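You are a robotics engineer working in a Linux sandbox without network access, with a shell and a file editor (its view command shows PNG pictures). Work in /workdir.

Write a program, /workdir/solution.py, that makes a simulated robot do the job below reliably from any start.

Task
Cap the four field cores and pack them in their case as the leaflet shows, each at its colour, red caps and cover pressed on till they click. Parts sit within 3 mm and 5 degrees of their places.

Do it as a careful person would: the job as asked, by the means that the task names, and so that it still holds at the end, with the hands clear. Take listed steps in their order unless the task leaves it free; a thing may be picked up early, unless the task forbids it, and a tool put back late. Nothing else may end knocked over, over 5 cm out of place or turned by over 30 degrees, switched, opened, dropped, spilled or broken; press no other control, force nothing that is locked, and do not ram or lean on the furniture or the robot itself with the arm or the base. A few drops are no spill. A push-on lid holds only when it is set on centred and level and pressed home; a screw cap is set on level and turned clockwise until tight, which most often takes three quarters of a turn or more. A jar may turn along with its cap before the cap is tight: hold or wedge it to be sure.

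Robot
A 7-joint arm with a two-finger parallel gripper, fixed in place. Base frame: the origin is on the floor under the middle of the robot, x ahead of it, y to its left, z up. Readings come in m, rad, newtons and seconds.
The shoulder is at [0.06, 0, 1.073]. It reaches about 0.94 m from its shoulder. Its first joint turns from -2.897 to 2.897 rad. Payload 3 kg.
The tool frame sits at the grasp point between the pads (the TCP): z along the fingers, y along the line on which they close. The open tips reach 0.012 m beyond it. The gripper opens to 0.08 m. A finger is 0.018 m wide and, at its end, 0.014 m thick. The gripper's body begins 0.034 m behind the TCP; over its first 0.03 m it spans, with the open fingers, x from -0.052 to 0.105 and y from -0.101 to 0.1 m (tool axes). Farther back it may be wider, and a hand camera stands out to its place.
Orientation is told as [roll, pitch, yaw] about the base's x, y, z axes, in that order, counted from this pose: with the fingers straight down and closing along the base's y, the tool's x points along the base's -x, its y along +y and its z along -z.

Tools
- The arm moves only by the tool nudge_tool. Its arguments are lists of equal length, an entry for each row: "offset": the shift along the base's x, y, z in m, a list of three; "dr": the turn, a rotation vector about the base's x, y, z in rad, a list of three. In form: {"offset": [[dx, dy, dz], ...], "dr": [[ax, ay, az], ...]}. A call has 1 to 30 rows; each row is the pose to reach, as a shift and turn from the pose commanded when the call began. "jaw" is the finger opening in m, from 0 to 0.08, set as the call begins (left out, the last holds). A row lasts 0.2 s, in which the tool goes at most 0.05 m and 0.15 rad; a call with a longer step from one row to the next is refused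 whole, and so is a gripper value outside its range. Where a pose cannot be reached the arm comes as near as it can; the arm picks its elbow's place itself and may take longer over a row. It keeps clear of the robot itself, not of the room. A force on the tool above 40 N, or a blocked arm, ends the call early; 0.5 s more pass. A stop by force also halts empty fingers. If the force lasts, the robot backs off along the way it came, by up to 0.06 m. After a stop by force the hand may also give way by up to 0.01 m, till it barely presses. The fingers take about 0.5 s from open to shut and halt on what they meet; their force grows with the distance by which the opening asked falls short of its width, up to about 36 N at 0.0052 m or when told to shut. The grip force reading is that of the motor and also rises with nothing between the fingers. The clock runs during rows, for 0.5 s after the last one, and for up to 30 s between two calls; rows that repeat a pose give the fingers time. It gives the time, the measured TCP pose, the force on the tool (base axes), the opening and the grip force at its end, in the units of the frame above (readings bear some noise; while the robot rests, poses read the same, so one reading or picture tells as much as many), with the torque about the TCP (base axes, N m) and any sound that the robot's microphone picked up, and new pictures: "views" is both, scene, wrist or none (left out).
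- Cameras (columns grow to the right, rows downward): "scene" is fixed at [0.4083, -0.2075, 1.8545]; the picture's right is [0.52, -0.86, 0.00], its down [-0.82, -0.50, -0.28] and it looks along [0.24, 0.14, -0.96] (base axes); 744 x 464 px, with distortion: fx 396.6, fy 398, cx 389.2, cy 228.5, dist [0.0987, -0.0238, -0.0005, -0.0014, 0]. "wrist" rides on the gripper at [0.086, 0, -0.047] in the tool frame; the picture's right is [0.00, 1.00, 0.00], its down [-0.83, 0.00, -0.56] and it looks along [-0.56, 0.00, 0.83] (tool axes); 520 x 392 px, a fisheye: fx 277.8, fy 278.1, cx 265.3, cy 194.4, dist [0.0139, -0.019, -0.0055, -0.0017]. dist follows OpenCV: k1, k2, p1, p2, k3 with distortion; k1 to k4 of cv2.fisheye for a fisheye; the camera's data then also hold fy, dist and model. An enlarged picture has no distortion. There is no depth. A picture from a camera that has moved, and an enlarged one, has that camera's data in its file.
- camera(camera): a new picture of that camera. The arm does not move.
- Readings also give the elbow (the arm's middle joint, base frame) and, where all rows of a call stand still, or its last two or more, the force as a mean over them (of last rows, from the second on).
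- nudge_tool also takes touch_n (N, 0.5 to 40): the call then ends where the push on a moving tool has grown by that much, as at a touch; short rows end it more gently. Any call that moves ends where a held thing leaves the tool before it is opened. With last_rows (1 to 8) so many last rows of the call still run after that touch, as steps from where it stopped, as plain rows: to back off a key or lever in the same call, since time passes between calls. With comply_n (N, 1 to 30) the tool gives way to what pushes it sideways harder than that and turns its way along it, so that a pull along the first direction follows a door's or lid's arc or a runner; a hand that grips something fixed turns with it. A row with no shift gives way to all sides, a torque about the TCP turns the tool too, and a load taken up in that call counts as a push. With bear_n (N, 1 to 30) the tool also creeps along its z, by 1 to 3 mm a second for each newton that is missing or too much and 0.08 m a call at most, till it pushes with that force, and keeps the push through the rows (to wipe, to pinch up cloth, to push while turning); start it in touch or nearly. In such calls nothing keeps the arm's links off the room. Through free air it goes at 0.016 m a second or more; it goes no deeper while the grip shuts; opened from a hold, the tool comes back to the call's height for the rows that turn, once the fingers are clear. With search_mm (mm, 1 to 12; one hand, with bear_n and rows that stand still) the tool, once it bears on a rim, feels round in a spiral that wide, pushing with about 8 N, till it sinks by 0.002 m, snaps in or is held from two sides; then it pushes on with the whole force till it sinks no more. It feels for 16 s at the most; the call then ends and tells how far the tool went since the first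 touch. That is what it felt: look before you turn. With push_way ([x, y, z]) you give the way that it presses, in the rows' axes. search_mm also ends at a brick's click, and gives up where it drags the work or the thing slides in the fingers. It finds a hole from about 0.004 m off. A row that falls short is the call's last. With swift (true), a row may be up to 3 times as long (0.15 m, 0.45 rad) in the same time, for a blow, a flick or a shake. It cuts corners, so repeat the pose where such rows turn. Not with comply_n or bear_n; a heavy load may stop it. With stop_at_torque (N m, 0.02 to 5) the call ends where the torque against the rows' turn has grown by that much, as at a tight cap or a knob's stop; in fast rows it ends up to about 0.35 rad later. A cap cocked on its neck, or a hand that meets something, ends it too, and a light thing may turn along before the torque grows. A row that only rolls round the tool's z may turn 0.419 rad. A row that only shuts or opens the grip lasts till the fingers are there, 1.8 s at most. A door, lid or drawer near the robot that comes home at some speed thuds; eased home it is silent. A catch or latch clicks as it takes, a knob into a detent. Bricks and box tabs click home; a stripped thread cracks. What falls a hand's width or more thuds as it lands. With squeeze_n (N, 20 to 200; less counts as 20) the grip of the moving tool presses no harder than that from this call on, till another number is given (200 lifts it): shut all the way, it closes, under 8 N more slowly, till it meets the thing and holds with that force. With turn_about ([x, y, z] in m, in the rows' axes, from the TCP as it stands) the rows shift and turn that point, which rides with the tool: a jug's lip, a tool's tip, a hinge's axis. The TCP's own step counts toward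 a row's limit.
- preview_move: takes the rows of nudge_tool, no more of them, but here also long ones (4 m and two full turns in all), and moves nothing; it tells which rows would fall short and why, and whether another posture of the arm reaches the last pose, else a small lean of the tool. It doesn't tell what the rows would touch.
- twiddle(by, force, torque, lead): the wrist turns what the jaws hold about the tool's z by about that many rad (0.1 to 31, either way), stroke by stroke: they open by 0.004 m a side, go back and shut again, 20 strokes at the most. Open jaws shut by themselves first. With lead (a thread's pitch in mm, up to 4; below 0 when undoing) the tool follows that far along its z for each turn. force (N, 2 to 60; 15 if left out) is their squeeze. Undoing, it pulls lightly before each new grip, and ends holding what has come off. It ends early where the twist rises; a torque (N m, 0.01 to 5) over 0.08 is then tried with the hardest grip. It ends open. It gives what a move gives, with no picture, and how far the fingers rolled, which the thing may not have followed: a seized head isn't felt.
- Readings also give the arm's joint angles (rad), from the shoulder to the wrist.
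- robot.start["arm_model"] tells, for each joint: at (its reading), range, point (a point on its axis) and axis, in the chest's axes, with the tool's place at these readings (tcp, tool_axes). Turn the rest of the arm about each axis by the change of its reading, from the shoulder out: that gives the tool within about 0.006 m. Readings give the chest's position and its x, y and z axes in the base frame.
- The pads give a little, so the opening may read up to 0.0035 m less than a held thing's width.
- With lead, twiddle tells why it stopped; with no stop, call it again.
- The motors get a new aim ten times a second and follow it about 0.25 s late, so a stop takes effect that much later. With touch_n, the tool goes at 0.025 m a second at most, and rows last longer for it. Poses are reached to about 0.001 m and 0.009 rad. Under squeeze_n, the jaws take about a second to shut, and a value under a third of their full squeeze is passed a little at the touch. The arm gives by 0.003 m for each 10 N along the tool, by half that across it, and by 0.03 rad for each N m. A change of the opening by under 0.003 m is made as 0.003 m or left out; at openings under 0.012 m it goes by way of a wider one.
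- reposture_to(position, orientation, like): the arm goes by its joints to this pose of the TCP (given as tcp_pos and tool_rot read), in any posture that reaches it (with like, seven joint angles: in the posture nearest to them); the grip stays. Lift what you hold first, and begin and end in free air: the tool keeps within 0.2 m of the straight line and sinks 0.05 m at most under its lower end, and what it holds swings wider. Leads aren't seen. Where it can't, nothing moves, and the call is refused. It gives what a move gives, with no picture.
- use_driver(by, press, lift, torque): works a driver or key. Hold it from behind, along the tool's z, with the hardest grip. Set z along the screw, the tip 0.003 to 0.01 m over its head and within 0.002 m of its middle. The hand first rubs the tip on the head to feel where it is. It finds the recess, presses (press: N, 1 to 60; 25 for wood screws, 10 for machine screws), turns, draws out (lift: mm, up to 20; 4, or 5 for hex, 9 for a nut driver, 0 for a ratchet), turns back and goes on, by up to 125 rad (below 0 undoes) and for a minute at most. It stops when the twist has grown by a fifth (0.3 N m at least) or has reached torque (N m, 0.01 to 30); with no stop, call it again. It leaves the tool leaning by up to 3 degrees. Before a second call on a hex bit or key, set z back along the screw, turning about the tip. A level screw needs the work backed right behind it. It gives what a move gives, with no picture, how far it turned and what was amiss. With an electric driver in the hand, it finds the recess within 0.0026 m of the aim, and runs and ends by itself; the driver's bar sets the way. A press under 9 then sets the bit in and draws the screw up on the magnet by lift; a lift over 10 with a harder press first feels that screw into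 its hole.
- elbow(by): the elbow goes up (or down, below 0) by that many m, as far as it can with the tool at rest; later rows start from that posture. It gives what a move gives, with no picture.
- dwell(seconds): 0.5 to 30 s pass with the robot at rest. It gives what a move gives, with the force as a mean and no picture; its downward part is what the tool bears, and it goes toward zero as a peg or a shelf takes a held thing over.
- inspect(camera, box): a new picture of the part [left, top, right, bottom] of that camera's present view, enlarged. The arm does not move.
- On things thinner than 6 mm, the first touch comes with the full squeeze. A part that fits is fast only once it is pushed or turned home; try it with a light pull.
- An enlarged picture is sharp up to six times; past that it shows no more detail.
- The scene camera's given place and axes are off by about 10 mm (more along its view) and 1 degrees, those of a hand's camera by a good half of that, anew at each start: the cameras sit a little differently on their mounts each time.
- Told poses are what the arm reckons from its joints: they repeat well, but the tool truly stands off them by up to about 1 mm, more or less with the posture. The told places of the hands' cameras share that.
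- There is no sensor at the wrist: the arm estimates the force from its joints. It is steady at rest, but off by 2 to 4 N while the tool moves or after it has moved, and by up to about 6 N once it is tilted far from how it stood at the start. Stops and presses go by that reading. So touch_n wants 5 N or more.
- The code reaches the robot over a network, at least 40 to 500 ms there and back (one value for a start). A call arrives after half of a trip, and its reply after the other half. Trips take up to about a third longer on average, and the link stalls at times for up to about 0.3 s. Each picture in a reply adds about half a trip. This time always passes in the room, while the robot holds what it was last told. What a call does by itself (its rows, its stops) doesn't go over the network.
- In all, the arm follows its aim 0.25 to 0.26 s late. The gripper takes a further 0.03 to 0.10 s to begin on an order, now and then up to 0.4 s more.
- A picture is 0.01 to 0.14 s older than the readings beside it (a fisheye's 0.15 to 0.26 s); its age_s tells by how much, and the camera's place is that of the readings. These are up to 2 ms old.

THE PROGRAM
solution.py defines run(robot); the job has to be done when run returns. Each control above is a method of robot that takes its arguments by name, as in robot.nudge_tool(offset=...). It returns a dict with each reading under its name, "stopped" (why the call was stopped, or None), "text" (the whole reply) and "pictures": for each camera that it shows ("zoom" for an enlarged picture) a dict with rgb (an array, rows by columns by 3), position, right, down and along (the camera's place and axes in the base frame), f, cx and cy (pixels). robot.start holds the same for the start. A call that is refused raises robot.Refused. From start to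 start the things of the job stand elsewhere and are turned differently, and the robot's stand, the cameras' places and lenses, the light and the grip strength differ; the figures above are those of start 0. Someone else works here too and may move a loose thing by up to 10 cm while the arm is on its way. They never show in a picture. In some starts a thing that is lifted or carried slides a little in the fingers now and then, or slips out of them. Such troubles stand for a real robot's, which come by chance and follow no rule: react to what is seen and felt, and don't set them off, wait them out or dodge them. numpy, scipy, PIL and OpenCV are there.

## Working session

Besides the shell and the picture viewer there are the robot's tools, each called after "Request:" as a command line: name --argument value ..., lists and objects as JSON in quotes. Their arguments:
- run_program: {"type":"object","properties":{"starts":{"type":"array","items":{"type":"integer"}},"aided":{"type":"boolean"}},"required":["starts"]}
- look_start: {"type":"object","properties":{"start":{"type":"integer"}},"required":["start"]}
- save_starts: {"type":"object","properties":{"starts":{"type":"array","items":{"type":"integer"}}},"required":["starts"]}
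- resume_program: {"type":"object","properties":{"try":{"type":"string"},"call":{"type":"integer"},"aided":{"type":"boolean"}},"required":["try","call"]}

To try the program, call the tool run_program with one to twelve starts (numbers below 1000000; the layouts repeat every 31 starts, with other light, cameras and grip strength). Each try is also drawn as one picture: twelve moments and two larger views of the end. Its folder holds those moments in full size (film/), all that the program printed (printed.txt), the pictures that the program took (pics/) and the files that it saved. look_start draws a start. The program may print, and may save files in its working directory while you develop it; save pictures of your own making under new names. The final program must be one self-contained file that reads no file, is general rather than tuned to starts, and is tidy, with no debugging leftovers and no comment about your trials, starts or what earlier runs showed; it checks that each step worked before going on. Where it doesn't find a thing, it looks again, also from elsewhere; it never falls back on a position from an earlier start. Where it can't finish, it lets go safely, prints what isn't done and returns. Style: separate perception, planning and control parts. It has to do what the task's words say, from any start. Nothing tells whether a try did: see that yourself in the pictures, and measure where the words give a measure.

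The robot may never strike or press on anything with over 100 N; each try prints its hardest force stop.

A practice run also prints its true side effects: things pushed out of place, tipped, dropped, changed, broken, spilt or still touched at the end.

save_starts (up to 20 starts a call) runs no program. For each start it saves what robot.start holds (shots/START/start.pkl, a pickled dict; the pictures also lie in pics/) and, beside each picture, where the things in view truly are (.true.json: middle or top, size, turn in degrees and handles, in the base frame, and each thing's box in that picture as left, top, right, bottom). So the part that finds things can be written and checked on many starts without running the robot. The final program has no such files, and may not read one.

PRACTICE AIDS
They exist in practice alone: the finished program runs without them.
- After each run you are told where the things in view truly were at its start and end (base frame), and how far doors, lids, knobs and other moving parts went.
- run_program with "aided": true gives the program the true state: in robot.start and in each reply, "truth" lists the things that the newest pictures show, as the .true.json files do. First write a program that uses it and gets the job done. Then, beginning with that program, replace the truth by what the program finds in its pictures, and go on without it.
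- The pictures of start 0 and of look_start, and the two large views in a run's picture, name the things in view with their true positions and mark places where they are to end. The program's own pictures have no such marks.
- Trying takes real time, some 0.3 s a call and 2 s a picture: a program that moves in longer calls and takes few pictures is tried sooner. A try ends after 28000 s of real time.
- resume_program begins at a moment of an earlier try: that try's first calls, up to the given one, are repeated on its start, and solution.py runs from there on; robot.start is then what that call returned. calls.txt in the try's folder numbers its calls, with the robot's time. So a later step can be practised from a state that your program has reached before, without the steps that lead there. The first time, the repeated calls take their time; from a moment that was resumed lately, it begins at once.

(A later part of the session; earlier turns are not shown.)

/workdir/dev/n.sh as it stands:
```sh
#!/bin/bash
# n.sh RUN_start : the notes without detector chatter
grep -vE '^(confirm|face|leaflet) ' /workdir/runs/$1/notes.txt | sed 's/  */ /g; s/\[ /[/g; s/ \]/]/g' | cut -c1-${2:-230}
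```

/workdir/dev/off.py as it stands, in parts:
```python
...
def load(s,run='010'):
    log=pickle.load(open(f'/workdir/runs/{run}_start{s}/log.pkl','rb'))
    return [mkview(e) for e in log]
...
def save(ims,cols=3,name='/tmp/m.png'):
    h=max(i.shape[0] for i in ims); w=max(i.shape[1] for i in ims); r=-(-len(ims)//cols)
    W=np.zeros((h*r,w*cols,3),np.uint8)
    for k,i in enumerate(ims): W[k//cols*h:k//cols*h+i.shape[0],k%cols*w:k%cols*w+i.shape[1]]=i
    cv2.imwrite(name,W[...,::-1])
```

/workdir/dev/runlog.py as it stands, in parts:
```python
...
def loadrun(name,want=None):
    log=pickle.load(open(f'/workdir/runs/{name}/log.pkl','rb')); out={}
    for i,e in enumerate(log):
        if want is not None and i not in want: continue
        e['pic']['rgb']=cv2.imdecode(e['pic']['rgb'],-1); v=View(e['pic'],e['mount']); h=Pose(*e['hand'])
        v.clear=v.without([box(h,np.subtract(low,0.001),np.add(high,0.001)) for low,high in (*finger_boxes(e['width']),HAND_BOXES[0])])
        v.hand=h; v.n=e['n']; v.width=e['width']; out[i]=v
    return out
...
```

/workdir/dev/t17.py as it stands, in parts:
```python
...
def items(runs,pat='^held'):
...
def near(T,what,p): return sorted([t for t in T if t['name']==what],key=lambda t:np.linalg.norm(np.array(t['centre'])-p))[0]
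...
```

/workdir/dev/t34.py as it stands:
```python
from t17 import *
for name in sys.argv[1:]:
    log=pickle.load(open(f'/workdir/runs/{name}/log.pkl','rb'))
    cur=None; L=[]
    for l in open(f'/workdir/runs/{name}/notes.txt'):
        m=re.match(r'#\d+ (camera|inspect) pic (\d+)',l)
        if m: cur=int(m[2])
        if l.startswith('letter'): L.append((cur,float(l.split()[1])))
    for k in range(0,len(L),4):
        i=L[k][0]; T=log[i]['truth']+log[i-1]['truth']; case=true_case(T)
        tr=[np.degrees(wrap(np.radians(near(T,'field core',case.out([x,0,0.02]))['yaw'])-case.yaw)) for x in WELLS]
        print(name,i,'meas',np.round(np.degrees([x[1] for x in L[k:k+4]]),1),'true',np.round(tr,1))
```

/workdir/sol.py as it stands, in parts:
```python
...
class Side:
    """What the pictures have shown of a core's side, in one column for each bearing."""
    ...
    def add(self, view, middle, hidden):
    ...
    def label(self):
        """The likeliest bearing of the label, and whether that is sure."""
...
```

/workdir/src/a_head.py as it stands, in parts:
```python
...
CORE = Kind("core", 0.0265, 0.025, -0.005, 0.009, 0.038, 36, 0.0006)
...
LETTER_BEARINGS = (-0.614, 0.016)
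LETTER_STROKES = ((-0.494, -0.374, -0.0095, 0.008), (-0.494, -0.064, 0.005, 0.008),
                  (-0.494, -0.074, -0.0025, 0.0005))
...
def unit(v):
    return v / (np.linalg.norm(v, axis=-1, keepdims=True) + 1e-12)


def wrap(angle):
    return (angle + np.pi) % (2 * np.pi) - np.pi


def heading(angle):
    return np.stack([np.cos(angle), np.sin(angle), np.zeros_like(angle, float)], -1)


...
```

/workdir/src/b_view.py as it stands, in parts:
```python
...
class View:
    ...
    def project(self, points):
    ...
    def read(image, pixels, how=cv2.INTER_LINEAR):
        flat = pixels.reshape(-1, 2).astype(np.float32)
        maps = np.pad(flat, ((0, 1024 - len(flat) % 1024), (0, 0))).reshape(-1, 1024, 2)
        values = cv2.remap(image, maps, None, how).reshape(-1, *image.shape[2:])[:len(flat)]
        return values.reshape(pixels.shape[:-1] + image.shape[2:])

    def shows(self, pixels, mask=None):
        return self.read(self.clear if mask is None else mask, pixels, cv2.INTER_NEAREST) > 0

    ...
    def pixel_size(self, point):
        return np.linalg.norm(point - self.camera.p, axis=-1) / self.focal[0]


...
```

Request:
run_program --starts '[40,41,42,43,44,45,46,47,48,49,50,51]' --aided true

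```text
start 40: the program ran to its end; ended at 692 s after 328 calls; force stops 0; side effects: none; picture: runs/017_start40/film.png
truly, at the start (base frame, m): foot cap middle [0.339, 0.481, 0.748], turned -45.0 degrees; field core middle [0.198, 0.509, 0.765], turned 43.0 degrees; foot cap middle [0.247, 0.575, 0.748], turned -50.0 degrees; field core middle [0.581, 0.076, 0.765], turned -107.0 degrees; foot cap middle [0.377, 0.559, 0.748], turned -51.0 degrees; field core middle [0.691, -0.046, 0.765], turned -157.0 degrees; foot cap middle [0.435, 0.644, 0.748], turned 123.0 degrees; field core middle [0.302, 0.37, 0.765], turned -36.0 degrees; top cap middle [0.655, 0.165, 0.746], turned 28.0 degrees; top cap middle [0.876, 0.053, 0.746], turned 16.0 degrees; top cap middle [0.759, 0.284, 0.746], turned 74.0 degrees; top cap middle [0.742, 0.067, 0.746], turned 32.0 degrees; case cover middle [0.6, 0.458, 0.786], turned -47.0 degrees; core case middle [0.508, 0.339, 0.752], turned -45.0 degrees
truly, at the end (base frame, m): foot cap middle [0.594, 0.262, 0.764], turned -22.0 degrees; field core middle [0.432, 0.425, 0.784], turned -45.0 degrees; foot cap middle [0.54, 0.317, 0.764], turned -13.0 degrees; field core middle [0.487, 0.37, 0.784], turned -47.0 degrees; foot cap middle [0.487, 0.37, 0.764], turned -45.0 degrees; field core middle [0.54, 0.317, 0.784], turned -43.0 degrees; foot cap middle [0.432, 0.425, 0.764], turned -87.0 degrees; field core middle [0.594, 0.263, 0.784], turned -45.0 degrees; top cap middle [0.594, 0.263, 0.806], turned 66.0 degrees; top cap middle [0.487, 0.37, 0.806], turned 150.0 degrees; top cap middle [0.432, 0.425, 0.806], turned 82.0 degrees; top cap middle [0.54, 0.317, 0.806], turned 25.0 degrees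; case cover middle [0.513, 0.343, 0.803], turned -45.0 degrees; core case middle [0.509, 0.339, 0.752], turned -45.0 degrees; leaflet middle [0.78, 0.581, 0.873], turned -43.0 degrees
Trying again: a red cap is not where it was.
The case is packed.

start 41: the program ran to its end; ended at 535 s after 305 calls; force stops 0; side effects: none; picture: runs/017_start41/film.png
truly, at the start (base frame, m): foot cap middle [0.275, 0.558, 0.748], turned -57.0 degrees; field core middle [0.164, 0.482, 0.765], turned -143.0 degrees; foot cap middle [0.136, 0.573, 0.748], turned -69.0 degrees; field core middle [0.427, 0.218, 0.765], turned 174.0 degrees; foot cap middle [0.381, 0.678, 0.748], turned -75.0 degrees; field core middle [0.615, 0.112, 0.765], turned 132.0 degrees; foot cap middle [0.339, 0.794, 0.748], turned 138.0 degrees; field core middle [0.294, 0.384, 0.765], turned 146.0 degrees; top cap middle [0.543, 0.178, 0.746], turned 28.0 degrees; top cap middle [0.707, 0.23, 0.746], turned 133.0 degrees; top cap middle [0.61, 0.253, 0.746], turned 66.0 degrees; top cap middle [0.687, 0.063, 0.746], turned 13.0 degrees; case cover middle [0.551, 0.517, 0.786], turned -48.0 degrees; core case middle [0.438, 0.409, 0.752], turned -45.0 degrees
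truly, at the end (base frame, m): foot cap middle [0.47, 0.387, 0.764], turned -80.0 degrees; field core middle [0.362, 0.496, 0.784], turned -43.0 degrees; foot cap middle [0.523, 0.334, 0.764], turned 179.0 degrees; field core middle [0.416, 0.441, 0.784], turned -45.0 degrees; foot cap middle [0.416, 0.441, 0.764], turned 76.0 degrees; field core middle [0.47, 0.387, 0.784], turned -45.0 degrees; foot cap middle [0.362, 0.495, 0.764], turned -176.0 degrees; field core middle [0.523, 0.333, 0.784], turned -46.0 degrees; top cap middle [0.523, 0.333, 0.806], turned 118.0 degrees; top cap middle [0.362, 0.496, 0.806], turned 133.0 degrees; top cap middle [0.47, 0.387, 0.806], turned 66.0 degrees; top cap middle [0.416, 0.441, 0.806], turned 13.0 degrees; case cover middle [0.442, 0.414, 0.803], turned -45.0 degrees; core case middle [0.438, 0.41, 0.752], turned -45.0 degrees; leaflet middle [0.697, 0.666, 0.873], turned -55.0 degrees
The case is packed.

start 42: the program ran to its end; ended at 547 s after 319 calls; force stops 0; side effects: none; picture: runs/017_start42/film.png
truly, at the start (base frame, m): foot cap middle [0.407, 0.499, 0.748], turned -43.0 degrees; field core middle [0.222, 0.455, 0.765], turned 84.0 degrees; foot cap middle [0.293, 0.611, 0.748], turned -71.0 degrees; field core middle [0.605, 0.112, 0.765], turned -39.0 degrees; foot cap middle [0.526, 0.609, 0.748], turned 110.0 degrees; field core middle [0.687, 0.022, 0.765], turned -51.0 degrees; foot cap middle [0.451, 0.68, 0.748], turned -35.0 degrees; field core middle [0.411, 0.318, 0.765], turned -26.0 degrees; top cap middle [0.719, 0.149, 0.746], turned 171.0 degrees; top cap middle [0.837, 0.041, 0.746], turned -163.0 degrees; top cap middle [0.83, 0.211, 0.746], turned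 55.0 degrees; top cap middle [0.925, 0.144, 0.746], turned -46.0 degrees; case cover middle [0.668, 0.441, 0.786], turned -45.0 degrees; core case middle [0.579, 0.339, 0.752], turned -45.0 degrees
truly, at the end (base frame, m): foot cap middle [0.664, 0.263, 0.764], turned -73.0 degrees; field core middle [0.504, 0.424, 0.784], turned -45.0 degrees; foot cap middle [0.611, 0.316, 0.764], turned -70.0 degrees; field core middle [0.557, 0.37, 0.784], turned -44.0 degrees; foot cap middle [0.557, 0.37, 0.764], turned -70.0 degrees; field core middle [0.611, 0.316, 0.784], turned -46.0 degrees; foot cap middle [0.504, 0.424, 0.764], turned -35.0 degrees; field core middle [0.664, 0.263, 0.784], turned -46.0 degrees; top cap middle [0.664, 0.263, 0.806], turned -145.0 degrees; top cap middle [0.611, 0.316, 0.806], turned -163.0 degrees; top cap middle [0.557, 0.37, 0.806], turned 47.0 degrees; top cap middle [0.504, 0.424, 0.806], turned -99.0 degrees; case cover middle [0.584, 0.343, 0.803], turned -45.0 degrees; core case middle [0.579, 0.339, 0.752], turned -45.0 degrees; leaflet middle [0.798, 0.596, 0.873], turned -53.0 degrees
The case is packed.

start 43: the program ran to its end; ended at 774 s after 359 calls; force stops 0; side effects: none; picture: runs/017_start43/film.png
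truly, at the start (base frame, m): foot cap middle [0.277, 0.605, 0.748], turned -44.0 degrees; field core middle [0.215, 0.535, 0.765], turned 12.0 degrees; foot cap middle [0.204, 0.663, 0.748], turned -55.0 degrees; field core middle [0.538, 0.192, 0.765], turned 52.0 degrees; foot cap middle [0.364, 0.676, 0.748], turned -32.0 degrees; field core middle [0.611, 0.101, 0.765], turned -174.0 degrees; foot cap middle [0.297, 0.77, 0.748], turned -38.0 degrees; field core middle [0.263, 0.394, 0.765], turned -94.0 degrees; top cap middle [0.632, 0.274, 0.746], turned 51.0 degrees; top cap middle [0.674, 0.183, 0.746], turned -53.0 degrees; top cap middle [0.699, 0.393, 0.746], turned 139.0 degrees; top cap middle [0.815, 0.342, 0.746], turned 155.0 degrees; case cover middle [0.563, 0.567, 0.786], turned -49.0 degrees; core case middle [0.473, 0.445, 0.752], turned -45.0 degrees
truly, at the end (base frame, m): foot cap middle [0.559, 0.369, 0.764], turned -96.0 degrees; field core middle [0.397, 0.531, 0.784], turned -47.0 degrees; foot cap middle [0.505, 0.422, 0.764], turned -59.0 degrees; field core middle [0.452, 0.477, 0.784], turned -45.0 degrees; foot cap middle [0.451, 0.477, 0.764], turned -24.0 degrees; field core middle [0.506, 0.422, 0.784], turned -45.0 degrees; foot cap middle [0.397, 0.531, 0.764], turned -1.0 degrees; field core middle [0.559, 0.37, 0.784], turned -44.0 degrees; top cap middle [0.559, 0.37, 0.806], turned 97.0 degrees; top cap middle [0.506, 0.422, 0.806], turned -54.0 degrees; top cap middle [0.452, 0.477, 0.806], turned 165.0 degrees; top cap middle [0.397, 0.531, 0.806], turned 101.0 degrees; case cover middle [0.478, 0.449, 0.803], turned -45.0 degrees; core case middle [0.473, 0.445, 0.752], turned -45.0 degrees; leaflet middle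 [0.673, 0.728, 0.873], turned -50.0 degrees
Trying again: a core is not where it was.
Trying again: a label did not face the front.
The case is packed.

start 44: the program ran to its end; ended at 562 s after 318 calls; force stops 0; side effects: none; picture: runs/017_start44/film.png
truly, at the start (base frame, m): foot cap middle [0.281, 0.528, 0.748], turned -56.0 degrees; field core middle [0.149, 0.519, 0.765], turned 67.0 degrees; foot cap middle [0.189, 0.615, 0.748], turned -22.0 degrees; field core middle [0.507, 0.177, 0.765], turned -176.0 degrees; foot cap middle [0.429, 0.648, 0.748], turned -45.0 degrees; field core middle [0.584, 0.088, 0.765], turned -104.0 degrees; foot cap middle [0.365, 0.73, 0.748], turned -81.0 degrees; field core middle [0.288, 0.392, 0.765], turned 163.0 degrees; top cap middle [0.641, 0.177, 0.746], turned 45.0 degrees; top cap middle [0.74, 0.031, 0.746], turned 70.0 degrees; top cap middle [0.717, 0.254, 0.746], turned 162.0 degrees; top cap middle [0.873, 0.258, 0.746], turned -177.0 degrees; case cover middle [0.597, 0.466, 0.786], turned -48.0 degrees; core case middle [0.473, 0.374, 0.752], turned -45.0 degrees
truly, at the end (base frame, m): foot cap middle [0.557, 0.299, 0.764], turned -138.0 degrees; field core middle [0.398, 0.46, 0.784], turned -44.0 degrees; foot cap middle [0.503, 0.352, 0.764], turned 0.0 degrees; field core middle [0.45, 0.405, 0.784], turned -45.0 degrees; foot cap middle [0.45, 0.405, 0.764], turned 104.0 degrees; field core middle [0.503, 0.352, 0.784], turned -43.0 degrees; foot cap middle [0.397, 0.459, 0.764], turned -81.0 degrees; top cap middle [0.558, 0.299, 0.806], turned -158.0 degrees; top cap middle [0.503, 0.352, 0.806], turned 70.0 degrees; top cap middle [0.45, 0.405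, 0.806], turned 162.0 degrees; top cap middle [0.398, 0.46, 0.806], turned 123.0 degrees; case cover middle [0.478, 0.379, 0.803], turned -45.0 degrees; core case middle [0.473, 0.374, 0.752], turned -45.0 degrees; leaflet middle [0.708, 0.645, 0.873], turned -41.0 degrees
Trying again: a red cap has moved.
Trying again: a red cap is not where it was.
Trying again: a red cap is not where it was.
The case is packed.

start 45: the program ran to its end; ended at 600 s after 319 calls; force stops 0; side effects: none; picture: runs/017_start45/film.png
truly, at the start (base frame, m): foot cap middle [0.297, 0.535, 0.748], turned -49.0 degrees; field core middle [0.192, 0.49, 0.765], turned -113.0 degrees; foot cap middle [0.176, 0.598, 0.748], turned 153.0 degrees; field core middle [0.488, 0.197, 0.765], turned -38.0 degrees; foot cap middle [0.363, 0.605, 0.748], turned -72.0 degrees; field core middle [0.734, 0.065, 0.765], turned 135.0 degrees; foot cap middle [0.238, 0.732, 0.748], turned 74.0 degrees; field core middle [0.27, 0.403, 0.765], turned 7.0 degrees; top cap middle [0.635, 0.197, 0.746], turned 44.0 degrees; top cap middle [0.691, 0.136, 0.746], turned 51.0 degrees; top cap middle [0.724, 0.308, 0.746], turned 157.0 degrees; top cap middle [0.777, 0.227, 0.746], turned 67.0 degrees; case cover middle [0.568, 0.473, 0.786], turned -41.0 degrees; core case middle [0.473, 0.374, 0.752], turned -45.0 degrees
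truly, at the end (base frame, m): foot cap middle [0.559, 0.298, 0.764], turned -170.0 degrees; field core middle [0.396, 0.46, 0.784], turned -46.0 degrees; foot cap middle [0.505, 0.352, 0.764], turned 153.0 degrees; field core middle [0.452, 0.407, 0.784], turned -45.0 degrees; foot cap middle [0.451, 0.406, 0.764], turned 55.0 degrees; field core middle [0.506, 0.353, 0.784], turned -44.0 degrees; foot cap middle [0.396, 0.46, 0.764], turned 74.0 degrees; top cap middle [0.559, 0.299, 0.806], turned 89.0 degrees; top cap middle [0.506, 0.353, 0.806], turned 53.0 degrees; top cap middle [0.452, 0.407, 0.806], turned 149.0 degrees; top cap middle [0.396, 0.46, 0.806], turned 75.0 degrees; case cover middle [0.478, 0.379, 0.803], turned -45.0 degrees; core case middle [0.473, 0.374, 0.752], turned -45.0 degrees; leaflet middle [0.756, 0.608, 0.873], turned -58.0 degrees
Trying again: a label did not face the front.
The case is packed.

start 46: the program ran to its end; ended at 565 s after 321 calls; force stops 0; side effects: none; picture: runs/017_start46/film.png
truly, at the start (base frame, m): foot cap middle [0.185, 0.576, 0.748], turned -47.0 degrees; field core middle [0.079, 0.617, 0.765], turned 43.0 degrees; foot cap middle [0.159, 0.692, 0.748], turned -43.0 degrees; field core middle [0.44, 0.245, 0.765], turned -50.0 degrees; foot cap middle [0.278, 0.666, 0.748], turned 37.0 degrees; field core middle [0.492, 0.166, 0.765], turned -100.0 degrees; foot cap middle [0.266, 0.774, 0.748], turned 133.0 degrees; field core middle [0.208, 0.461, 0.765], turned -24.0 degrees; top cap middle [0.564, 0.216, 0.746], turned -50.0 degrees; top cap middle [0.793, 0.232, 0.746], turned 5.0 degrees; top cap middle [0.682, 0.389, 0.746], turned 57.0 degrees; top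 cap middle [0.665, 0.288, 0.746], turned 54.0 degrees; case cover middle [0.521, 0.532, 0.786], turned -46.0 degrees
truly, at the end (base frame, m): foot cap middle [0.487, 0.369, 0.764], turned -70.0 degrees; field core middle [0.326, 0.531, 0.784], turned -45.0 degrees; foot cap middle [0.381, 0.476, 0.764], turned -51.0 degrees; field core middle [0.381, 0.477, 0.784], turned -43.0 degrees; foot cap middle [0.434, 0.422, 0.764], turned -16.0 degrees; field core middle [0.434, 0.423, 0.784], turned -45.0 degrees; foot cap middle [0.326, 0.53, 0.764], turned 148.0 degrees; field core middle [0.487, 0.369, 0.784], turned -46.0 degrees; top cap middle [0.487, 0.369, 0.806], turned 40.0 degrees; top cap middle [0.326, 0.531, 0.806], turned -3.0 degrees; top cap middle [0.381, 0.477, 0.806], turned 80.0 degrees; top cap middle [0.434, 0.423, 0.806], turned 55.0 degrees; case cover middle [0.407, 0.449, 0.803], turned -45.0 degrees; core case middle [0.403, 0.445, 0.752], turned -45.0 degrees; leaflet middle [0.662, 0.662, 0.873], turned -48.0 degrees
Trying again: a foot cap has moved.
Trying again: a foot cap is not where it was.
The case is packed.

start 47: the program ran to its end; ended at 578 s after 328 calls; force stops 0; side effects: none; picture: runs/017_start47/film.png
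truly, at the start (base frame, m): foot cap middle [0.347, 0.615, 0.748], turned -48.0 degrees; field core middle [0.143, 0.562, 0.765], turned -46.0 degrees; foot cap middle [0.22, 0.623, 0.748], turned 120.0 degrees; field core middle [0.484, 0.228, 0.765], turned 172.0 degrees; foot cap middle [0.417, 0.674, 0.748], turned 127.0 degrees; field core middle [0.674, 0.032, 0.765], turned 118.0 degrees; foot cap middle [0.369, 0.78, 0.748], turned 59.0 degrees; field core middle [0.364, 0.389, 0.765], turned -102.0 degrees; top cap middle [0.655, 0.244, 0.746], turned -69.0 degrees; top cap middle [0.782, 0.12, 0.746], turned 103.0 degrees; top cap middle [0.804, 0.36, 0.746], turned 84.0 degrees; top cap middle [0.722, 0.187, 0.746], turned -53.0 degrees; case cover middle [0.622, 0.518, 0.786], turned -47.0 degrees; core case middle [0.508, 0.409, 0.752], turned -45.0 degrees
truly, at the end (base frame, m): foot cap middle [0.54, 0.388, 0.764], turned -86.0 degrees; field core middle [0.433, 0.495, 0.784], turned -44.0 degrees; field core middle [0.486, 0.443, 0.784], turned -43.0 degrees; foot cap middle [0.486, 0.442, 0.764], turned 158.0 degrees; field core middle [0.541, 0.388, 0.784], turned -45.0 degrees; foot cap middle [0.433, 0.495, 0.764], turned 126.0 degrees; top cap middle [0.594, 0.335, 0.806], turned -47.0 degrees; top cap middle [0.541, 0.388, 0.806], turned 110.0 degrees; top cap middle [0.433, 0.495, 0.806], turned 50.0 degrees; top cap middle [0.486, 0.443, 0.806], turned -64.0 degrees; case cover middle [0.513, 0.414, 0.803], turned -45.0 degrees; core case middle [0.509, 0.41, 0.752], turned -45.0 degrees; leaflet middle [0.75, 0.647, 0.873], turned -44.0 degrees
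Trying again: a red cap has moved.
Trying again: a red cap is not where it was.
The case is packed.

start 48: the program ran to its end; ended at 610 s after 304 calls; force stops 0; side effects: none; picture: runs/017_start48/film.png
truly, at the start (base frame, m): foot cap middle [0.202, 0.532, 0.748], turned 71.0 degrees; field core middle [0.157, 0.444, 0.765], turned 82.0 degrees; foot cap middle [0.074, 0.618, 0.748], turned -23.0 degrees; field core middle [0.561, 0.127, 0.765], turned -44.0 degrees; foot cap middle [0.358, 0.644, 0.748], turned 145.0 degrees; field core middle [0.641, 0.032, 0.765], turned -146.0 degrees; foot cap middle [0.282, 0.588, 0.748], turned -98.0 degrees; field core middle [0.272, 0.38, 0.765], turned -120.0 degrees; top cap middle [0.576, 0.216, 0.746], turned -41.0 degrees; top cap middle [0.821, 0.142, 0.746], turned -56.0 degrees; top cap middle [0.732, 0.315, 0.746], turned 1.0 degrees; top cap middle [0.697, 0.173, 0.746], turned -24.0 degrees; case cover middle [0.536, 0.494, 0.786], turned -45.0 degrees
truly, at the end (base frame, m): field core middle [0.362, 0.495, 0.784], turned -45.0 degrees; foot cap middle [0.469, 0.387, 0.764], turned -23.0 degrees; field core middle [0.416, 0.441, 0.784], turned -45.0 degrees; foot cap middle [0.362, 0.494, 0.764], turned -72.0 degrees; field core middle [0.469, 0.388, 0.784], turned -44.0 degrees; foot cap middle [0.415, 0.441, 0.764], turned 30.0 degrees; top cap middle [0.523, 0.334, 0.806], turned 13.0 degrees; top cap middle [0.362, 0.495, 0.806], turned -56.0 degrees; top cap middle [0.416, 0.441, 0.806], turned 1.0 degrees; top cap middle [0.469, 0.388, 0.806], turned -32.0 degrees; case cover middle [0.442, 0.414, 0.803], turned -45.0 degrees; core case middle [0.438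, 0.41, 0.752], turned -45.0 degrees; leaflet middle [0.684, 0.63, 0.873], turned -55.0 degrees
Trying again: a foot cap has moved.
Trying again: a foot cap is not where it was.
The case is packed.

start 49: the program ran to its end; ended at 561 s after 322 calls; force stops 0; side effects: none; picture: runs/017_start49/film.png
truly, at the start (base frame, m): foot cap middle [0.131, 0.498, 0.748], turned 53.0 degrees; field core middle [0.001, 0.637, 0.765], turned -19.0 degrees; foot cap middle [0.154, 0.624, 0.748], turned 22.0 degrees; field core middle [0.454, 0.199, 0.765], turned 136.0 degrees; foot cap middle [0.336, 0.681, 0.748], turned 47.0 degrees; field core middle [0.481, 0.113, 0.765], turned 29.0 degrees; foot cap middle [0.311, 0.786, 0.748], turned 35.0 degrees; field core middle [0.201, 0.422, 0.765], turned 139.0 degrees; top cap middle [0.551, 0.208, 0.746], turned -141.0 degrees; top cap middle [0.585, 0.098, 0.746], turned 134.0 degrees; top cap middle [0.602, 0.308, 0.746], turned -46.0 degrees; top cap middle [0.693, 0.247, 0.746], turned -168.0 degrees; case cover middle [0.486, 0.514, 0.786], turned -46.0 degrees; core case middle [0.367, 0.409, 0.752], turned -45.0 degrees
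truly, at the end (base frame, m): foot cap middle [0.452, 0.333, 0.764], turned 8.0 degrees; field core middle [0.001, 0.637, 0.765], turned -19.0 degrees; foot cap middle [0.398, 0.387, 0.764], turned 17.0 degrees; field core middle [0.454, 0.199, 0.765], turned 136.0 degrees; foot cap middle [0.344, 0.44, 0.764], turned -156.0 degrees; field core middle [0.399, 0.387, 0.784], turned -44.0 degrees; foot cap middle [0.291, 0.494, 0.764], turned 101.0 degrees; field core middle [0.453, 0.333, 0.784], turned -44.0 degrees; top cap middle [0.551, 0.208, 0.746], turned -141.0 degrees; top cap middle [0.585, 0.098, 0.746], turned 134.0 degrees; top cap middle [0.602, 0.308, 0.746], turned -46.0 degrees; top cap middle [0.693, 0.247, 0.746], turned -168.0 degrees; case cover middle [0.486, 0.514, 0.786], turned -46.0 degrees; core case middle [0.367, 0.409, 0.752], turned -45.0 degrees
Trying again: no fitting core is to be seen.
Trying again: no fitting core is to be seen.
Trying again: no fitting core is to be seen.
Trying again: no fitting core is to be seen.
Trying again: no fitting core is to be seen.
Trying again: no fitting core is to be seen.
Trying again: no fitting core is to be seen.
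Trying again: no fitting core is to be seen.
Trying again: no fitting core is to be seen.
Trying again: no fitting core is to be seen.
Trying again: no fitting core is to be seen.
Stopped: no fitting core is to be seen. Not done: core 2, core 1, label check, red cap 4, red cap 3, red cap 2, red cap 1, last label check, case check, cover.

start 50: the program ran to its end; ended at 606 s after 312 calls; force stops 0; side effects: none; picture: runs/017_start50/film.png
truly, at the start (base frame, m): foot cap middle [0.51, 0.271, 0.748], turned -50.0 degrees; field core middle [0.405, 0.284, 0.765], turned -124.0 degrees; foot cap middle [0.516, 0.393, 0.748], turned 75.0 degrees; field core middle [0.435, -0.146, 0.765], turned -55.0 degrees; foot cap middle [0.61, 0.292, 0.748], turned -160.0 degrees; field core middle [0.446, -0.241, 0.765], turned -149.0 degrees; foot cap middle [0.719, 0.414, 0.748], turned 153.0 degrees; field core middle [0.436, 0.17, 0.765], turned -107.0 degrees; top cap middle [0.547, -0.189, 0.746], turned -4.0 degrees; top cap middle [0.481, -0.337, 0.746], turned 8.0 degrees; top cap middle [0.682, -0.225, 0.746], turned -5.0 degrees; top cap middle [0.666, -0.377, 0.746], turned 142.0 degrees; case cover middle [0.689, 0.049, 0.786], turned -90.0 degrees; core case middle [0.549, 0.03, 0.752], turned -90.0 degrees
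truly, at the end (base frame, m): foot cap middle [0.556, -0.084, 0.764], turned -140.0 degrees; field core middle [0.556, 0.144, 0.784], turned -90.0 degrees; foot cap middle [0.556, -0.008, 0.764], turned 75.0 degrees; field core middle [0.558, 0.068, 0.784], turned -91.0 degrees; foot cap middle [0.557, 0.068, 0.764], turned -154.0 degrees; field core middle [0.557, -0.008, 0.784], turned -90.0 degrees; foot cap middle [0.556, 0.144, 0.764], turned 161.0 degrees; top cap middle [0.556, -0.084, 0.806], turned 11.0 degrees; top cap middle [0.557, -0.008, 0.806], turned 8.0 degrees; top cap middle [0.558, 0.068, 0.806], turned -5.0 degrees; top cap middle [0.556, 0.144, 0.806], turned 143.0 degrees; case cover middle [0.556, 0.03, 0.803], turned -90.0 degrees; core case middle [0.55, 0.03, 0.752], turned -90.0 degrees; leaflet middle [0.869, 0.038, 0.873], turned -84.0 degrees
Trying again: a label did not face the front.
The case is packed.

start 51: the program ran to its end; ended at 657 s after 321 calls; force stops 0; side effects: none; picture: runs/017_start51/film.png
truly, at the start (base frame, m): foot cap middle [0.327, 0.545, 0.748], turned 48.0 degrees; field core middle [0.206, 0.502, 0.765], turned 78.0 degrees; foot cap middle [0.186, 0.602, 0.748], turned -51.0 degrees; field core middle [0.573, 0.094, 0.765], turned -88.0 degrees; foot cap middle [0.441, 0.651, 0.748], turned 32.0 degrees; field core middle [0.731, -0.01, 0.765], turned 122.0 degrees; foot cap middle [0.286, 0.637, 0.748], turned -56.0 degrees; field core middle [0.348, 0.307, 0.765], turned 83.0 degrees; top cap middle [0.62, 0.166, 0.746], turned 45.0 degrees; top cap middle [0.725, 0.12, 0.746], turned 73.0 degrees; top cap middle [0.687, 0.247, 0.746], turned -55.0 degrees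; top cap middle [0.75, 0.315, 0.746], turned 41.0 degrees; case cover middle [0.565, 0.471, 0.786], turned -45.0 degrees
truly, at the end (base frame, m): foot cap middle [0.558, 0.298, 0.764], turned 33.0 degrees; field core middle [0.396, 0.46, 0.784], turned -45.0 degrees; foot cap middle [0.505, 0.352, 0.764], turned -59.0 degrees; field core middle [0.45, 0.406, 0.784], turned -44.0 degrees; foot cap middle [0.396, 0.46, 0.764], turned -162.0 degrees; field core middle [0.505, 0.353, 0.784], turned -47.0 degrees; foot cap middle [0.45, 0.406, 0.764], turned -56.0 degrees; top cap middle [0.558, 0.297, 0.806], turned 122.0 degrees; top cap middle [0.45, 0.406, 0.806], turned 74.0 degrees; top cap middle [0.505, 0.353, 0.806], turned -31.0 degrees; top cap middle [0.396, 0.46, 0.806], turned 41.0 degrees; case cover middle [0.477, 0.379, 0.803], turned -45.0 degrees; core case middle [0.473, 0.374, 0.752], turned -45.0 degrees; leaflet middle [0.782, 0.578, 0.873], turned -42.0 degrees
Trying again: a foot cap slipped out of the fingers.
The case is packed.
```

```bash
cd /workdir/dev; ./n.sh 017_start49 170 | grep -E '^(label|SETBACK|best look|took|#[0-9]+ camera)' | sed -n 20,90p; grep -E '^(confirm|face) core' ../runs/017_start49/notes.txt | head -40
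```

```text
#91 camera pic 24 
took [0.0001 -0.0001 0.0106] 0.0574
label [0.2014 0.4206 0.7641] 3 0.8901 False
best look [0.2299 0.4557 0.8771 0. -0. 4.0317] 0.02
#110 camera pic 28 
label [0.2014 0.4206 0.7641] 3 0.8378 True
#113 camera pic 29 
took [-0.0002 0.0006 0.0133] 0.0528
label [0.4814 0.1127 0.7641] 2 -0.9076 False
best look [0.5092 0.0771 0.8771 -0. -0. 2.234] 0.02
#131 camera pic 33 
label [0.4811 0.1129 0.7641] 2 -1.0821 True
#134 camera pic 34 
took [-0. -0.0002 0.0129] 0.0531
label [0.4546 0.1986 0.7641] 1 0.8727 False
best look [0.4717 0.2455 0.8771 0. -0. 3.8143] 0.02
#153 camera pic 39 
label [0.4551 0.1985 0.7641] 1 0.8552 False
best look [0.473 0.2451 0.8771 0. -0. 3.7968] 0.02
#155 camera pic 40 
label [0.455 0.1984 0.7641] 1 0.8378 False
best look [0.4737 0.2447 0.8771 0. -0. 3.7794] 0.02
#157 camera pic 41 
label [0.4553 0.198 0.7641] 1 0.8727 False
best look [0.4955 0.2186 0.8771 0. -0. 3.6143] 0.02
#159 camera pic 42 
label [0.4551 0.1983 0.7641] 1 0.8727 False
best look [0.4384 0.2578 0.8771 0. -0. 4.0143] 0.02
#161 camera pic 43 
label [0.4549 0.1983 0.7641] 1 0.7854 False
best look [0.4967 0.2153 0.8771 0. -0. 3.527] 0.02
#163 camera pic 44 
label [0.455 0.1983 0.7641] 1 0.7854 False
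best look [0.4642 0.2474 0.8771 0. -0. 3.977] 0.02
#165 camera pic 45 
label [0.4546 0.1983 0.7641] 1 0.7854 False
best look [0.4965 0.2153 0.8771 0. -0. 3.527] 0.02
#167 camera pic 46 
SETBACK no fitting core is to be seen
label [0.4551 0.1984 0.7641] 1 0.7854 False
best look [0.4871 0.2303 0.8771 0. -0. 3.927] 0.02
#169 camera pic 47 
label [0.4547 0.198 0.7641] 1 0.7854 False
best look [0.4866 0.23 0.8771 0. -0. 3.927] 0.02
#170 camera pic 48 
label [0.4548 0.198 0.7641] 1 0.7854 False
best look [0.4867 0.23 0.8771 0. -0. 3.927] 0.02
#171 camera pic 49 
label [0.4548 0.198 0.7641] 1 0.7854 False
best look [0.4966 0.215 0.8771 0. -0. 3.527] 0.02
#173 camera pic 50 
label [0.4548 0.1982 0.7641] 1 0.7854 False
best look [0.464 0.2473 0.8771 0. -0. 3.977] 0.02
#175 camera pic 51 
label [0.4552 0.1984 0.7641] 1 0.7854 False
best look [0.4971 0.2154 0.8771 0. -0. 3.527] 0.02
#177 camera pic 52 
label [0.455 0.1985 0.7641] 1 0.7854 False
best look [0.4643 0.2476 0.8771 0. -0. 3.977] 0.02
#179 camera pic 53 
label [0.455 0.1983 0.7641] 1 0.7854 False
best look [0.4969 0.2153 0.8771 0. -0. 3.527] 0.02
#181 camera pic 54 
SETBACK no fitting core is to be seen
label [0.4546 0.1988 0.7641] 1 0.7854 False
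best look [0.4865 0.2307 0.8771 0. -0. 3.927] 0.02
#183 camera pic 55 
label [0.455 0.1984 0.7641] 1 0.7854 False
best look [0.487 0.2304 0.8771 0. -0. 3.927] 0.02
#184 camera pic 56 
label [0.4551 0.1983 0.7641] 1 0.7854 False
confirm core [-0.0036  0.506   0.7641] 0.1923 0.2887
confirm core [0.2019 0.4215 0.7641] 0.7866 0.6942
face core [0.2019 0.4215 0.7641] 0.3379 0.0501
confirm core [0.482  0.1134 0.7641] 0.8354 0.8671
face core [0.482  0.1134 0.7641] 0.2149 0.0327
confirm core [0.3174 0.7556 0.7641] 0.4207 0.4381
confirm core [0.4553 0.1989 0.7641] 0.939 0.8519
face core [0.4553 0.1989 0.7641] 0.4012 0.0447
confirm core [0.0431 0.6127 0.7641] 0.2927 0.3368
confirm core [0.1731 0.6065 0.7641] 0.4085 0.4071
confirm core [0.5623 0.1344 0.7641] 0.3537 0.4465
confirm core [0.3409 0.6594 0.7641] 0.5116 0.4173
confirm core [0.1527 0.4913 0.7641] 0.439 0.3584
confirm core [0.6586 0.2656 0.7641] 0.3598 0.4251
confirm core [0.5318 0.2318 0.7641] 0.3476 0.4484
confirm core [0.5769 0.32   0.7641] 0.3598 0.4369
confirm core [0.4632 0.041  0.7641] 0.3061 0.2139
confirm core [0.2017 0.4206 0.7641] 0.7317 0.7217
face core [0.2017 0.4206 0.7641] 0.3392 0.0436
confirm core [0.0025 0.6369 0.7641] 0.7378 0.6905
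face core [0.0025 0.6369 0.7641] 0.3343 0.0609
confirm core [0.2935 0.7685 0.7641] 0.4146 0.4208
confirm core [-0.1125  0.5988  0.7641] 0.2439 0.3789
confirm core [0.3168 0.6719 0.7641] 0.4207 0.3934
confirm core [-0.2474  0.6698  0.7641] 0.3293 0.2933
confirm core [-0.196   0.6185  0.7641] 0.3537 0.2733
confirm core [-0.2882  0.7094  0.7641] 0.2683 0.2481
confirm core [0.1499 0.62   0.7641] 0.4878 0.5356
confirm core [-0.1943  0.546   0.7641] 0.2391 0.2918
confirm core [0.0691 0.3987 0.7641] 0.3663 0.408
confirm core [-0.2009  0.7405  0.7641] 0.2561 0.2317
confirm core [0.1004 0.3849 0.7641] 0.2458 0.2296
confirm core [-0.2385  0.7721  0.7641] 0.1829 0.2098
confirm core [-0.1672  0.711   0.7641] 0.189 0.2565
confirm core [0.034  0.9116 0.7641] 0.128 0.1503
confirm core [0.1282 0.5036 0.7641] 0.4756 0.4339
confirm core [-0.1542  0.6404  0.7641] 0.189 0.144
confirm core [0.4814 0.1123 0.7641] 0.7256 0.7487
face core [0.4814 0.1123 0.7641] 0.2188 0.0513
confirm core [0.4549 0.1987 0.7641] 0.9024 0.7165
```

```bash
cd /workdir/dev; cat > t35.py <<'E'
from t17 import *
name='017_start49'
V=loadrun(name,range(39,48))
p=np.array([0.455,0.1984,0.7641]); s=Side()
for i,v in V.items(): s.add(v,p,[])
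print(s.label())
seen, value = s.grain < 0.003, s.colours.max(2) + 10
ink = np.clip((1 - value.min(0) / value.max(0) - 0.14) / 0.2, 0, 1)
print(np.round(ink[:60],1), np.round(s.grain[:60]*1000,1))
ims=[]
for i in (39,42,43):
    v=V[i]; c=v.project(p).astype(int); ims.append(cv2.resize(v.rgb[c[1]-70:c[1]+70,c[0]-70:c[0]+70],None,fx=3,fy=3,interpolation=cv2.INTER_CUBIC))
ims.append(cv2.resize(s.colours[::-1,:70].astype(np.uint8),None,fx=6,fy=6,interpolation=cv2.INTER_NEAREST))
save(ims,4)
E
python3 t35.py
```

```text
(np.float64(0.8203047484373349), False)
[0.  0.  0.  0.5 0.5 0.5 0.4 0.4 0.8 1.  1.  1.  1.  1.  1.  1.  1.  1.  1.  1.  1.  1.  0.5 0.5 0.7 1.  1.  1.  1.  1.  1.  1.  1.  1.  1.  1.  1.  0.9 0.4 0.6 0.7 0.8
 0.8 0.3 0.  0.  0.  0.  0.  0.  0.  0.  0.  0.  0.  0.  0.  0.  0.  0. ] [1.3 1.3 1.3 1.3 1.3 1.2 1.2 1.2 1.2 1.2 1.2 1.2 1.2 1.2 1.2 1.2 1.2 1.2 1.2 1.2 1.2 1.2 1.2 1.2 1.2 1.2 1.2 1.2 1.2 1.2 1.2 1.2 1.2 1.2 1.2 1.2 1.2 1.2 1.2 1.2 1.2 1.2
 1.2 1.3 1.3 1.3 1.3 1.3 1.4 1.4 1.4 1.5 1.5 1.6 1.6 1.7 1.8 1.9 2.  2.1]
```

View /tmp/m.png

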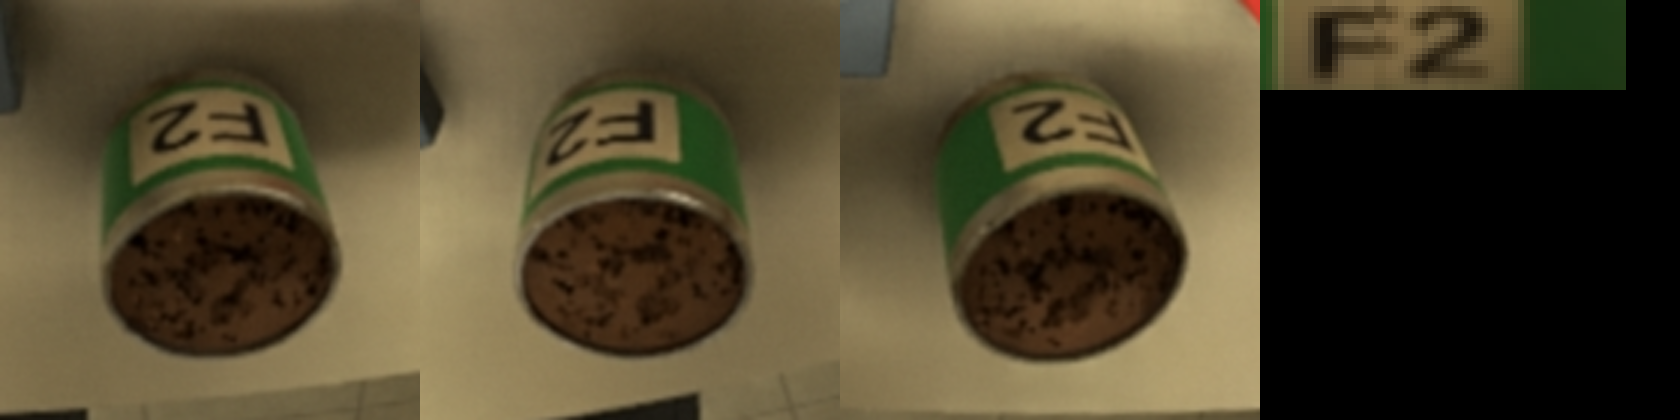

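```bash
cd /workdir/dev; python3 t34.py 017_start{40,41,42,43,44,45,46,47,48,50,51}; cat > t36.py <<'E'
from t17 import *
def find_letter(view, middle, mask):
    step=np.radians(0.5)
    def sheet(bearings, heights):
        return np.meshgrid(np.arange(*bearings, step), np.arange(*heights, 0.0005))
    bearing, height = sheet(LETTER_BEARINGS, (-0.0105, 0.0095))
    letter = np.any([(bearing > a) & (bearing < b) & (height > low) & (height < high) for a, b, low, high in LETTER_STROKES], 0)
    to=view.camera.p-middle; facing=np.arctan2(to[1],to[0])
    bearing, height = sheet((facing-1.15,facing+1.15), (-0.013, 0.012))
    px=view.project(middle+CORE.radius*heading(bearing)+height[...,None]*Z)
    dark = -np.log(view.read(view.smooth, px).max(2) + 10)
    match = cv2.matchTemplate(dark, cv2.GaussianBlur(np.float32(letter), (0, 0), 2), cv2.TM_CCOEFF_NORMED)
    hid=cv2.matchTemplate(np.float32(~view.shows(px,mask)),np.ones(letter.shape,np.float32),cv2.TM_CCORR)
    match[hid>20]=0
    _, score, _, (column, _) = cv2.minMaxLoc(match)
    b=bearing[0,column]-LETTER_BEARINGS[0]
    pt=middle+CORE.radius*heading(np.float64(b-0.3))
    grain=view.pixel_size(pt)/max(unit(view.camera.p-pt)@heading(np.float64(b-0.3)),0.01)
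    return b,score,grain
if __name__=='__main__':
  out=[]
  for name in [f'017_start{s}' for s in range(40,52)]+[f'016_start{s}' for s in (23,26,28,29,30,37)]:
    log=pickle.load(open(f'/workdir/runs/{name}/log.pkl','rb'))
    want={}; cur=None
    for l in open(f'/workdir/runs/{name}/notes.txt'):
        m=re.match(r'#\d+ (camera|inspect) pic (\d+)',l)
        if m: cur=int(m[2])
        if l.startswith('face core') and cur>9 and cur<70: want.setdefault(cur,[]).append(np.array(re.findall(r'-?\d+\.\d*',l)[:3],float))
    for i,v in loadrun(name,want).items():
        T=log[i]['truth']
        for p in want[i]:
            try: t=near(T,'field core',p)
            except: continue
            if np.linalg.norm(np.array(t['centre'])-p)>0.005: continue
            b,s,g=find_letter(v,p,v.clear)
            out.append((s,g*1000,np.degrees(wrap(b+np.pi/2-np.radians(t['yaw']))),int(name[9:]),i))
  out=np.array(out); np.save('/tmp/l.npy',out)
E
python3 t36.py; python3 - <<'E'
import numpy as np
o=np.load('/tmp/l.npy'); print(len(o))
for g0,g1 in ((0,1.3),(1.3,1.7),(1.7,2.2),(2.2,3),(3,100)):
  for s0,s1 in ((0.5,0.6),(0.6,0.68),(0.68,0.75),(0.75,0.8),(0.8,1)):
    m=(o[:,1]>=g0)&(o[:,1]<g1)&(o[:,0]>=s0)&(o[:,0]<s1); e=o[m,2]; ok=abs(e)<8
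    if m.any(): print((g0,g1),(s0,s1),'n',m.sum(),'bad',(~ok).sum(),'mean %.1f sd %.1f max %.1f'%((e[ok].mean(),e[ok].std(),abs(e[ok]).max()) if ok.any() else (0,0,0)), np.round(e[~ok][:6]))
E
```

```text
017_start40 54 meas [-0.5 -0.5  1.   0. ] true [-0. -1.  1. -0.]
017_start40 78 meas [-0.5 -2.   1.   0. ] true [-0. -2.  2. -0.]
017_start41 52 meas [ 3.   0.   0.  -0.5] true [ 3. -0. -0. -1.]
017_start41 70 meas [ 2.5  0.   0.5 -0.5] true [ 2. -0. -0. -1.]
017_start42 51 meas [ 0.5  1.5 -0.5 -0.5] true [-0.  1. -1. -1.]
017_start42 73 meas [ 0.5  2.  -1.  -1. ] true [-0.  1. -1. -1.]
017_start43 56 meas [-1.  0.  4.  1.] true [-1. -0.  4.  1.]
017_start43 58 meas [-1.  0.  0.  1.] true [-1. -0. -0.  1.]
017_start43 80 meas [-1.5  0.  -1.   1.5] true [-2. -0. -0.  1.]
017_start44 49 meas [1.  0.  1.5 1.5] true [ 1. -0.  2.  1.]
017_start44 73 meas [1.  0.  2.  1.5] true [ 1. -0.  2.  1.]
017_start45 55 meas [-1.  0. -7. -2.] true [-1. -0. -7. -2.]
017_start45 57 meas [-1.   0.5  0.  -1.5] true [-1. -0. -0. -2.]
017_start45 75 meas [-1.   0.5  1.  -1.5] true [-1. -0.  1. -2.]
017_start46 55 meas [ 0.   2.5 -0.5 -0.5] true [-0.  2. -0. -1.]
017_start46 75 meas [-0.5  2.5  0.  -1. ] true [-0.  2. -0. -1.]
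017_start47 52 meas [ 0.5  1.5 -0.5 -1. ] true [ 1.  1. -0. -1.]
017_start47 75 meas [ 0.5  2.  -0.5 -1. ] true [ 1.  2. -0. -1.]
017_start48 55 meas [ 0.   0.5  1.5 -1.5] true [-0. -0.  2. -2.]
017_start48 73 meas [-0.5  1.   1.  -1. ] true [-0. -0.  1. -1.]
017_start50 53 meas [0.  3.5 0.5 0.5] true [-0.  3. -0. -0.]
017_start50 55 meas [ 0.  -0.5  0.   0. ] true [-0. -1. -0. -0.]
017_start50 74 meas [0.5 0.  0.  0.5] true [-0. -1. -0. -0.]
017_start51 58 meas [ 0.5  1.  -1.5  1. ] true [-0.  1. -1.  1.]
017_start51 76 meas [ 0.   1.5 -1.5  1.5] true [-0.  1. -2.  1.]
267
(0, 1.3) (0.5, 0.6) n 8 bad 8 mean 0.0 sd 0.0 max 0.0 [ 40.  41.  70.  85.  70. 169.]
(0, 1.3) (0.6, 0.68) n 1 bad 1 mean 0.0 sd 0.0 max 0.0 [102.]
(0, 1.3) (0.8, 1) n 45 bad 0 mean 0.1 sd 0.4 max 1.3 []
(1.3, 1.7) (0.5, 0.6) n 11 bad 11 mean 0.0 sd 0.0 max 0.0 [  46.  -83. -137.  -99.  -72.   88.]
(1.3, 1.7) (0.6, 0.68) n 1 bad 1 mean 0.0 sd 0.0 max 0.0 [41.]
(1.3, 1.7) (0.8, 1) n 50 bad 0 mean 0.3 sd 0.8 max 2.3 []
(1.7, 2.2) (0.5, 0.6) n 7 bad 7 mean 0.0 sd 0.0 max 0.0 [70. 73. 74. 74. 44. 39.]
(1.7, 2.2) (0.75, 0.8) n 2 bad 0 mean -0.0 sd 1.5 max 1.5 []
(1.7, 2.2) (0.8, 1) n 14 bad 0 mean -0.3 sd 1.2 max 2.5 []
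(2.2, 3) (0.5, 0.6) n 2 bad 2 mean 0.0 sd 0.0 max 0.0 [146.  70.]
(2.2, 3) (0.68, 0.75) n 2 bad 0 mean -0.6 sd 1.3 max 2.0 []
(2.2, 3) (0.75, 0.8) n 3 bad 0 mean 0.8 sd 0.7 max 1.7 []
(2.2, 3) (0.8, 1) n 1 bad 0 mean 1.6 sd 0.0 max 1.6 []
(3, 100) (0.5, 0.6) n 2 bad 1 mean 2.2 sd 0.0 max 2.2 [40.]
(3, 100) (0.6, 0.68) n 1 bad 1 mean 0.0 sd 0.0 max 0.0 [40.]
(3, 100) (0.68, 0.75) n 3 bad 0 mean 0.0 sd 0.8 max 1.1 []
(3, 100) (0.75, 0.8) n 1 bad 0 mean 1.1 sd 0.0 max 1.1 []
```

```bash
cd /workdir/dev; for r in 017_start51 014_start37; do echo == $r; ./n.sh $r 200 | grep -n -B7 -A1 'SETBACK.*slipped' | grep -vE 'label|best' ; done; for r in ../runs/01[67]_*; do grep -E '^held' $r/notes.txt | sed 's/[][]/ /g; s/red cap/cap/; s/foot cap/foot/' | awk -v r=$r '{ if ($3>0.002||$3<-0.002||$5>0.002||$5<-0.002||$6>0.04||$7<0.75) print r, $0}'; done
```

```text
== 017_start51
141-#80 t182 4 {'jaw': 0.0, 'squeeze_n': 24} -> [0.4405 0.6519 0.7564] [-0.004 0.298 2.618] w 0.0582 F [-0. 2. -0.] 
142-took [-0.0025 0.0002 0.0085] 0.0582
143-SETBACK a foot cap has to be taken anew
145-route 0.02 0.8204 2
146-#81 t184 4 {} -> [0.4405 0.6519 0.821] [-0.004 0.298 2.618] w 0.034 F [-1. -0. -1.] stopped in row 4: the held thing left the tool; the commanded pose is now the measured one
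147-#82 t186 4 {'jaw': 0.08} -> [0.4404 0.6519 0.8212] [-0.004 0.298 2.618] w 0.0798 F [-1. -1. -1.] 
148:SETBACK a foot cap slipped out of the fingers
149-route 0.02 1.1035 2
== 014_start37
44-#28 t66 4 {'jaw': 0.0, 'squeeze_n': 24} -> [0.2779 0.6631 0.7592] [-0.002 0.002 -2.705] w 0.0574 F [0. -0. 1.] 
45-took [-0.0001 -0.0001 0.0106] 0.0574
47-route 0.02 0.8252 2
48-#29 t67 4 {} -> [0.2773 0.6632 0.8246] [-0.002 0.002 -2.707] w 0.0574 F [0. -1. 0.] 
49-#30 t70 19 {} -> [0.3737 0.5615 0.8254] [0.002 0. -3.11] w 0.0171 F [1. -0. 0.] stopped in row 8: the held thing left the tool; the commanded pose is now the measured one
50-#31 t72 4 {'jaw': 0.08} -> [0.3735 0.5616 0.8254] [0.002 0. -3.108] w 0.0798 F [1. 0. 0.] 
51:SETBACK a foot cap slipped out of the fingers
52-grasp foot cap [0.1965 0.7042 0.7591 0. -0. 3.5779] 0.02 False
--
370-#198 t385 10 {'touch_n': 7} -> [0.1117 0.6509 0.7788] [0.002 0.002 -2.422] w 0.0689 F [2. -0. 0.] 
371-#199 t386 4 {'jaw': 0.0, 'squeeze_n': 36} -> [0.1112 0.6504 0.7787] [0.002 0.002 -2.422] w 0.0532 F [2. -0. -0.] 
372-took [-0. -0.0001 0.0131] 0.0532
374-route 0.02 0.8597 2
375-#200 t388 5 {} -> [0.1111 0.6503 0.8602] [0.002 0.004 -2.422] w 0. F [2. -2. -0.] stopped in row 5: the held thing left the tool; the commanded pose is now the measured one
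376-#201 t390 4 {'jaw': 0.08} -> [0.111 0.6502 0.8604] [0.002 0.004 -2.422] w 0.0798 F [2. -2. -0.] 
377:SETBACK a core slipped out of the fingers
378-route 0.02 1.1045 2
../runs/016_start23 held cap  -0.0002 -0.0004 -0.0029  0.0216 0.8594 64
../runs/016_start23 held cover   0.0011 -0.0003 -0.0021  0.0088 0.9815 54
../runs/016_start37 held foot  -0.0006 -0.0008 -0.0045  0.0152 0.8734 79
../runs/017_start41 held cap   0.0022 -0.0008 -0.0004  0.0213 0.9375 64
../runs/017_start44 held cap   0.0022  0.0004 -0.0002  0.0219 0.9524 63
../runs/017_start45 held core  -0.0021  0.0008  0.0011  0.0045 0.9145 117
../runs/017_start48 held foot  -0.0024  0.0004  0.0011  0.0108 0.8831 77
../runs/017_start48 held core  -0.0021  0.0002  0.0009  0.006 0.9561 114
```

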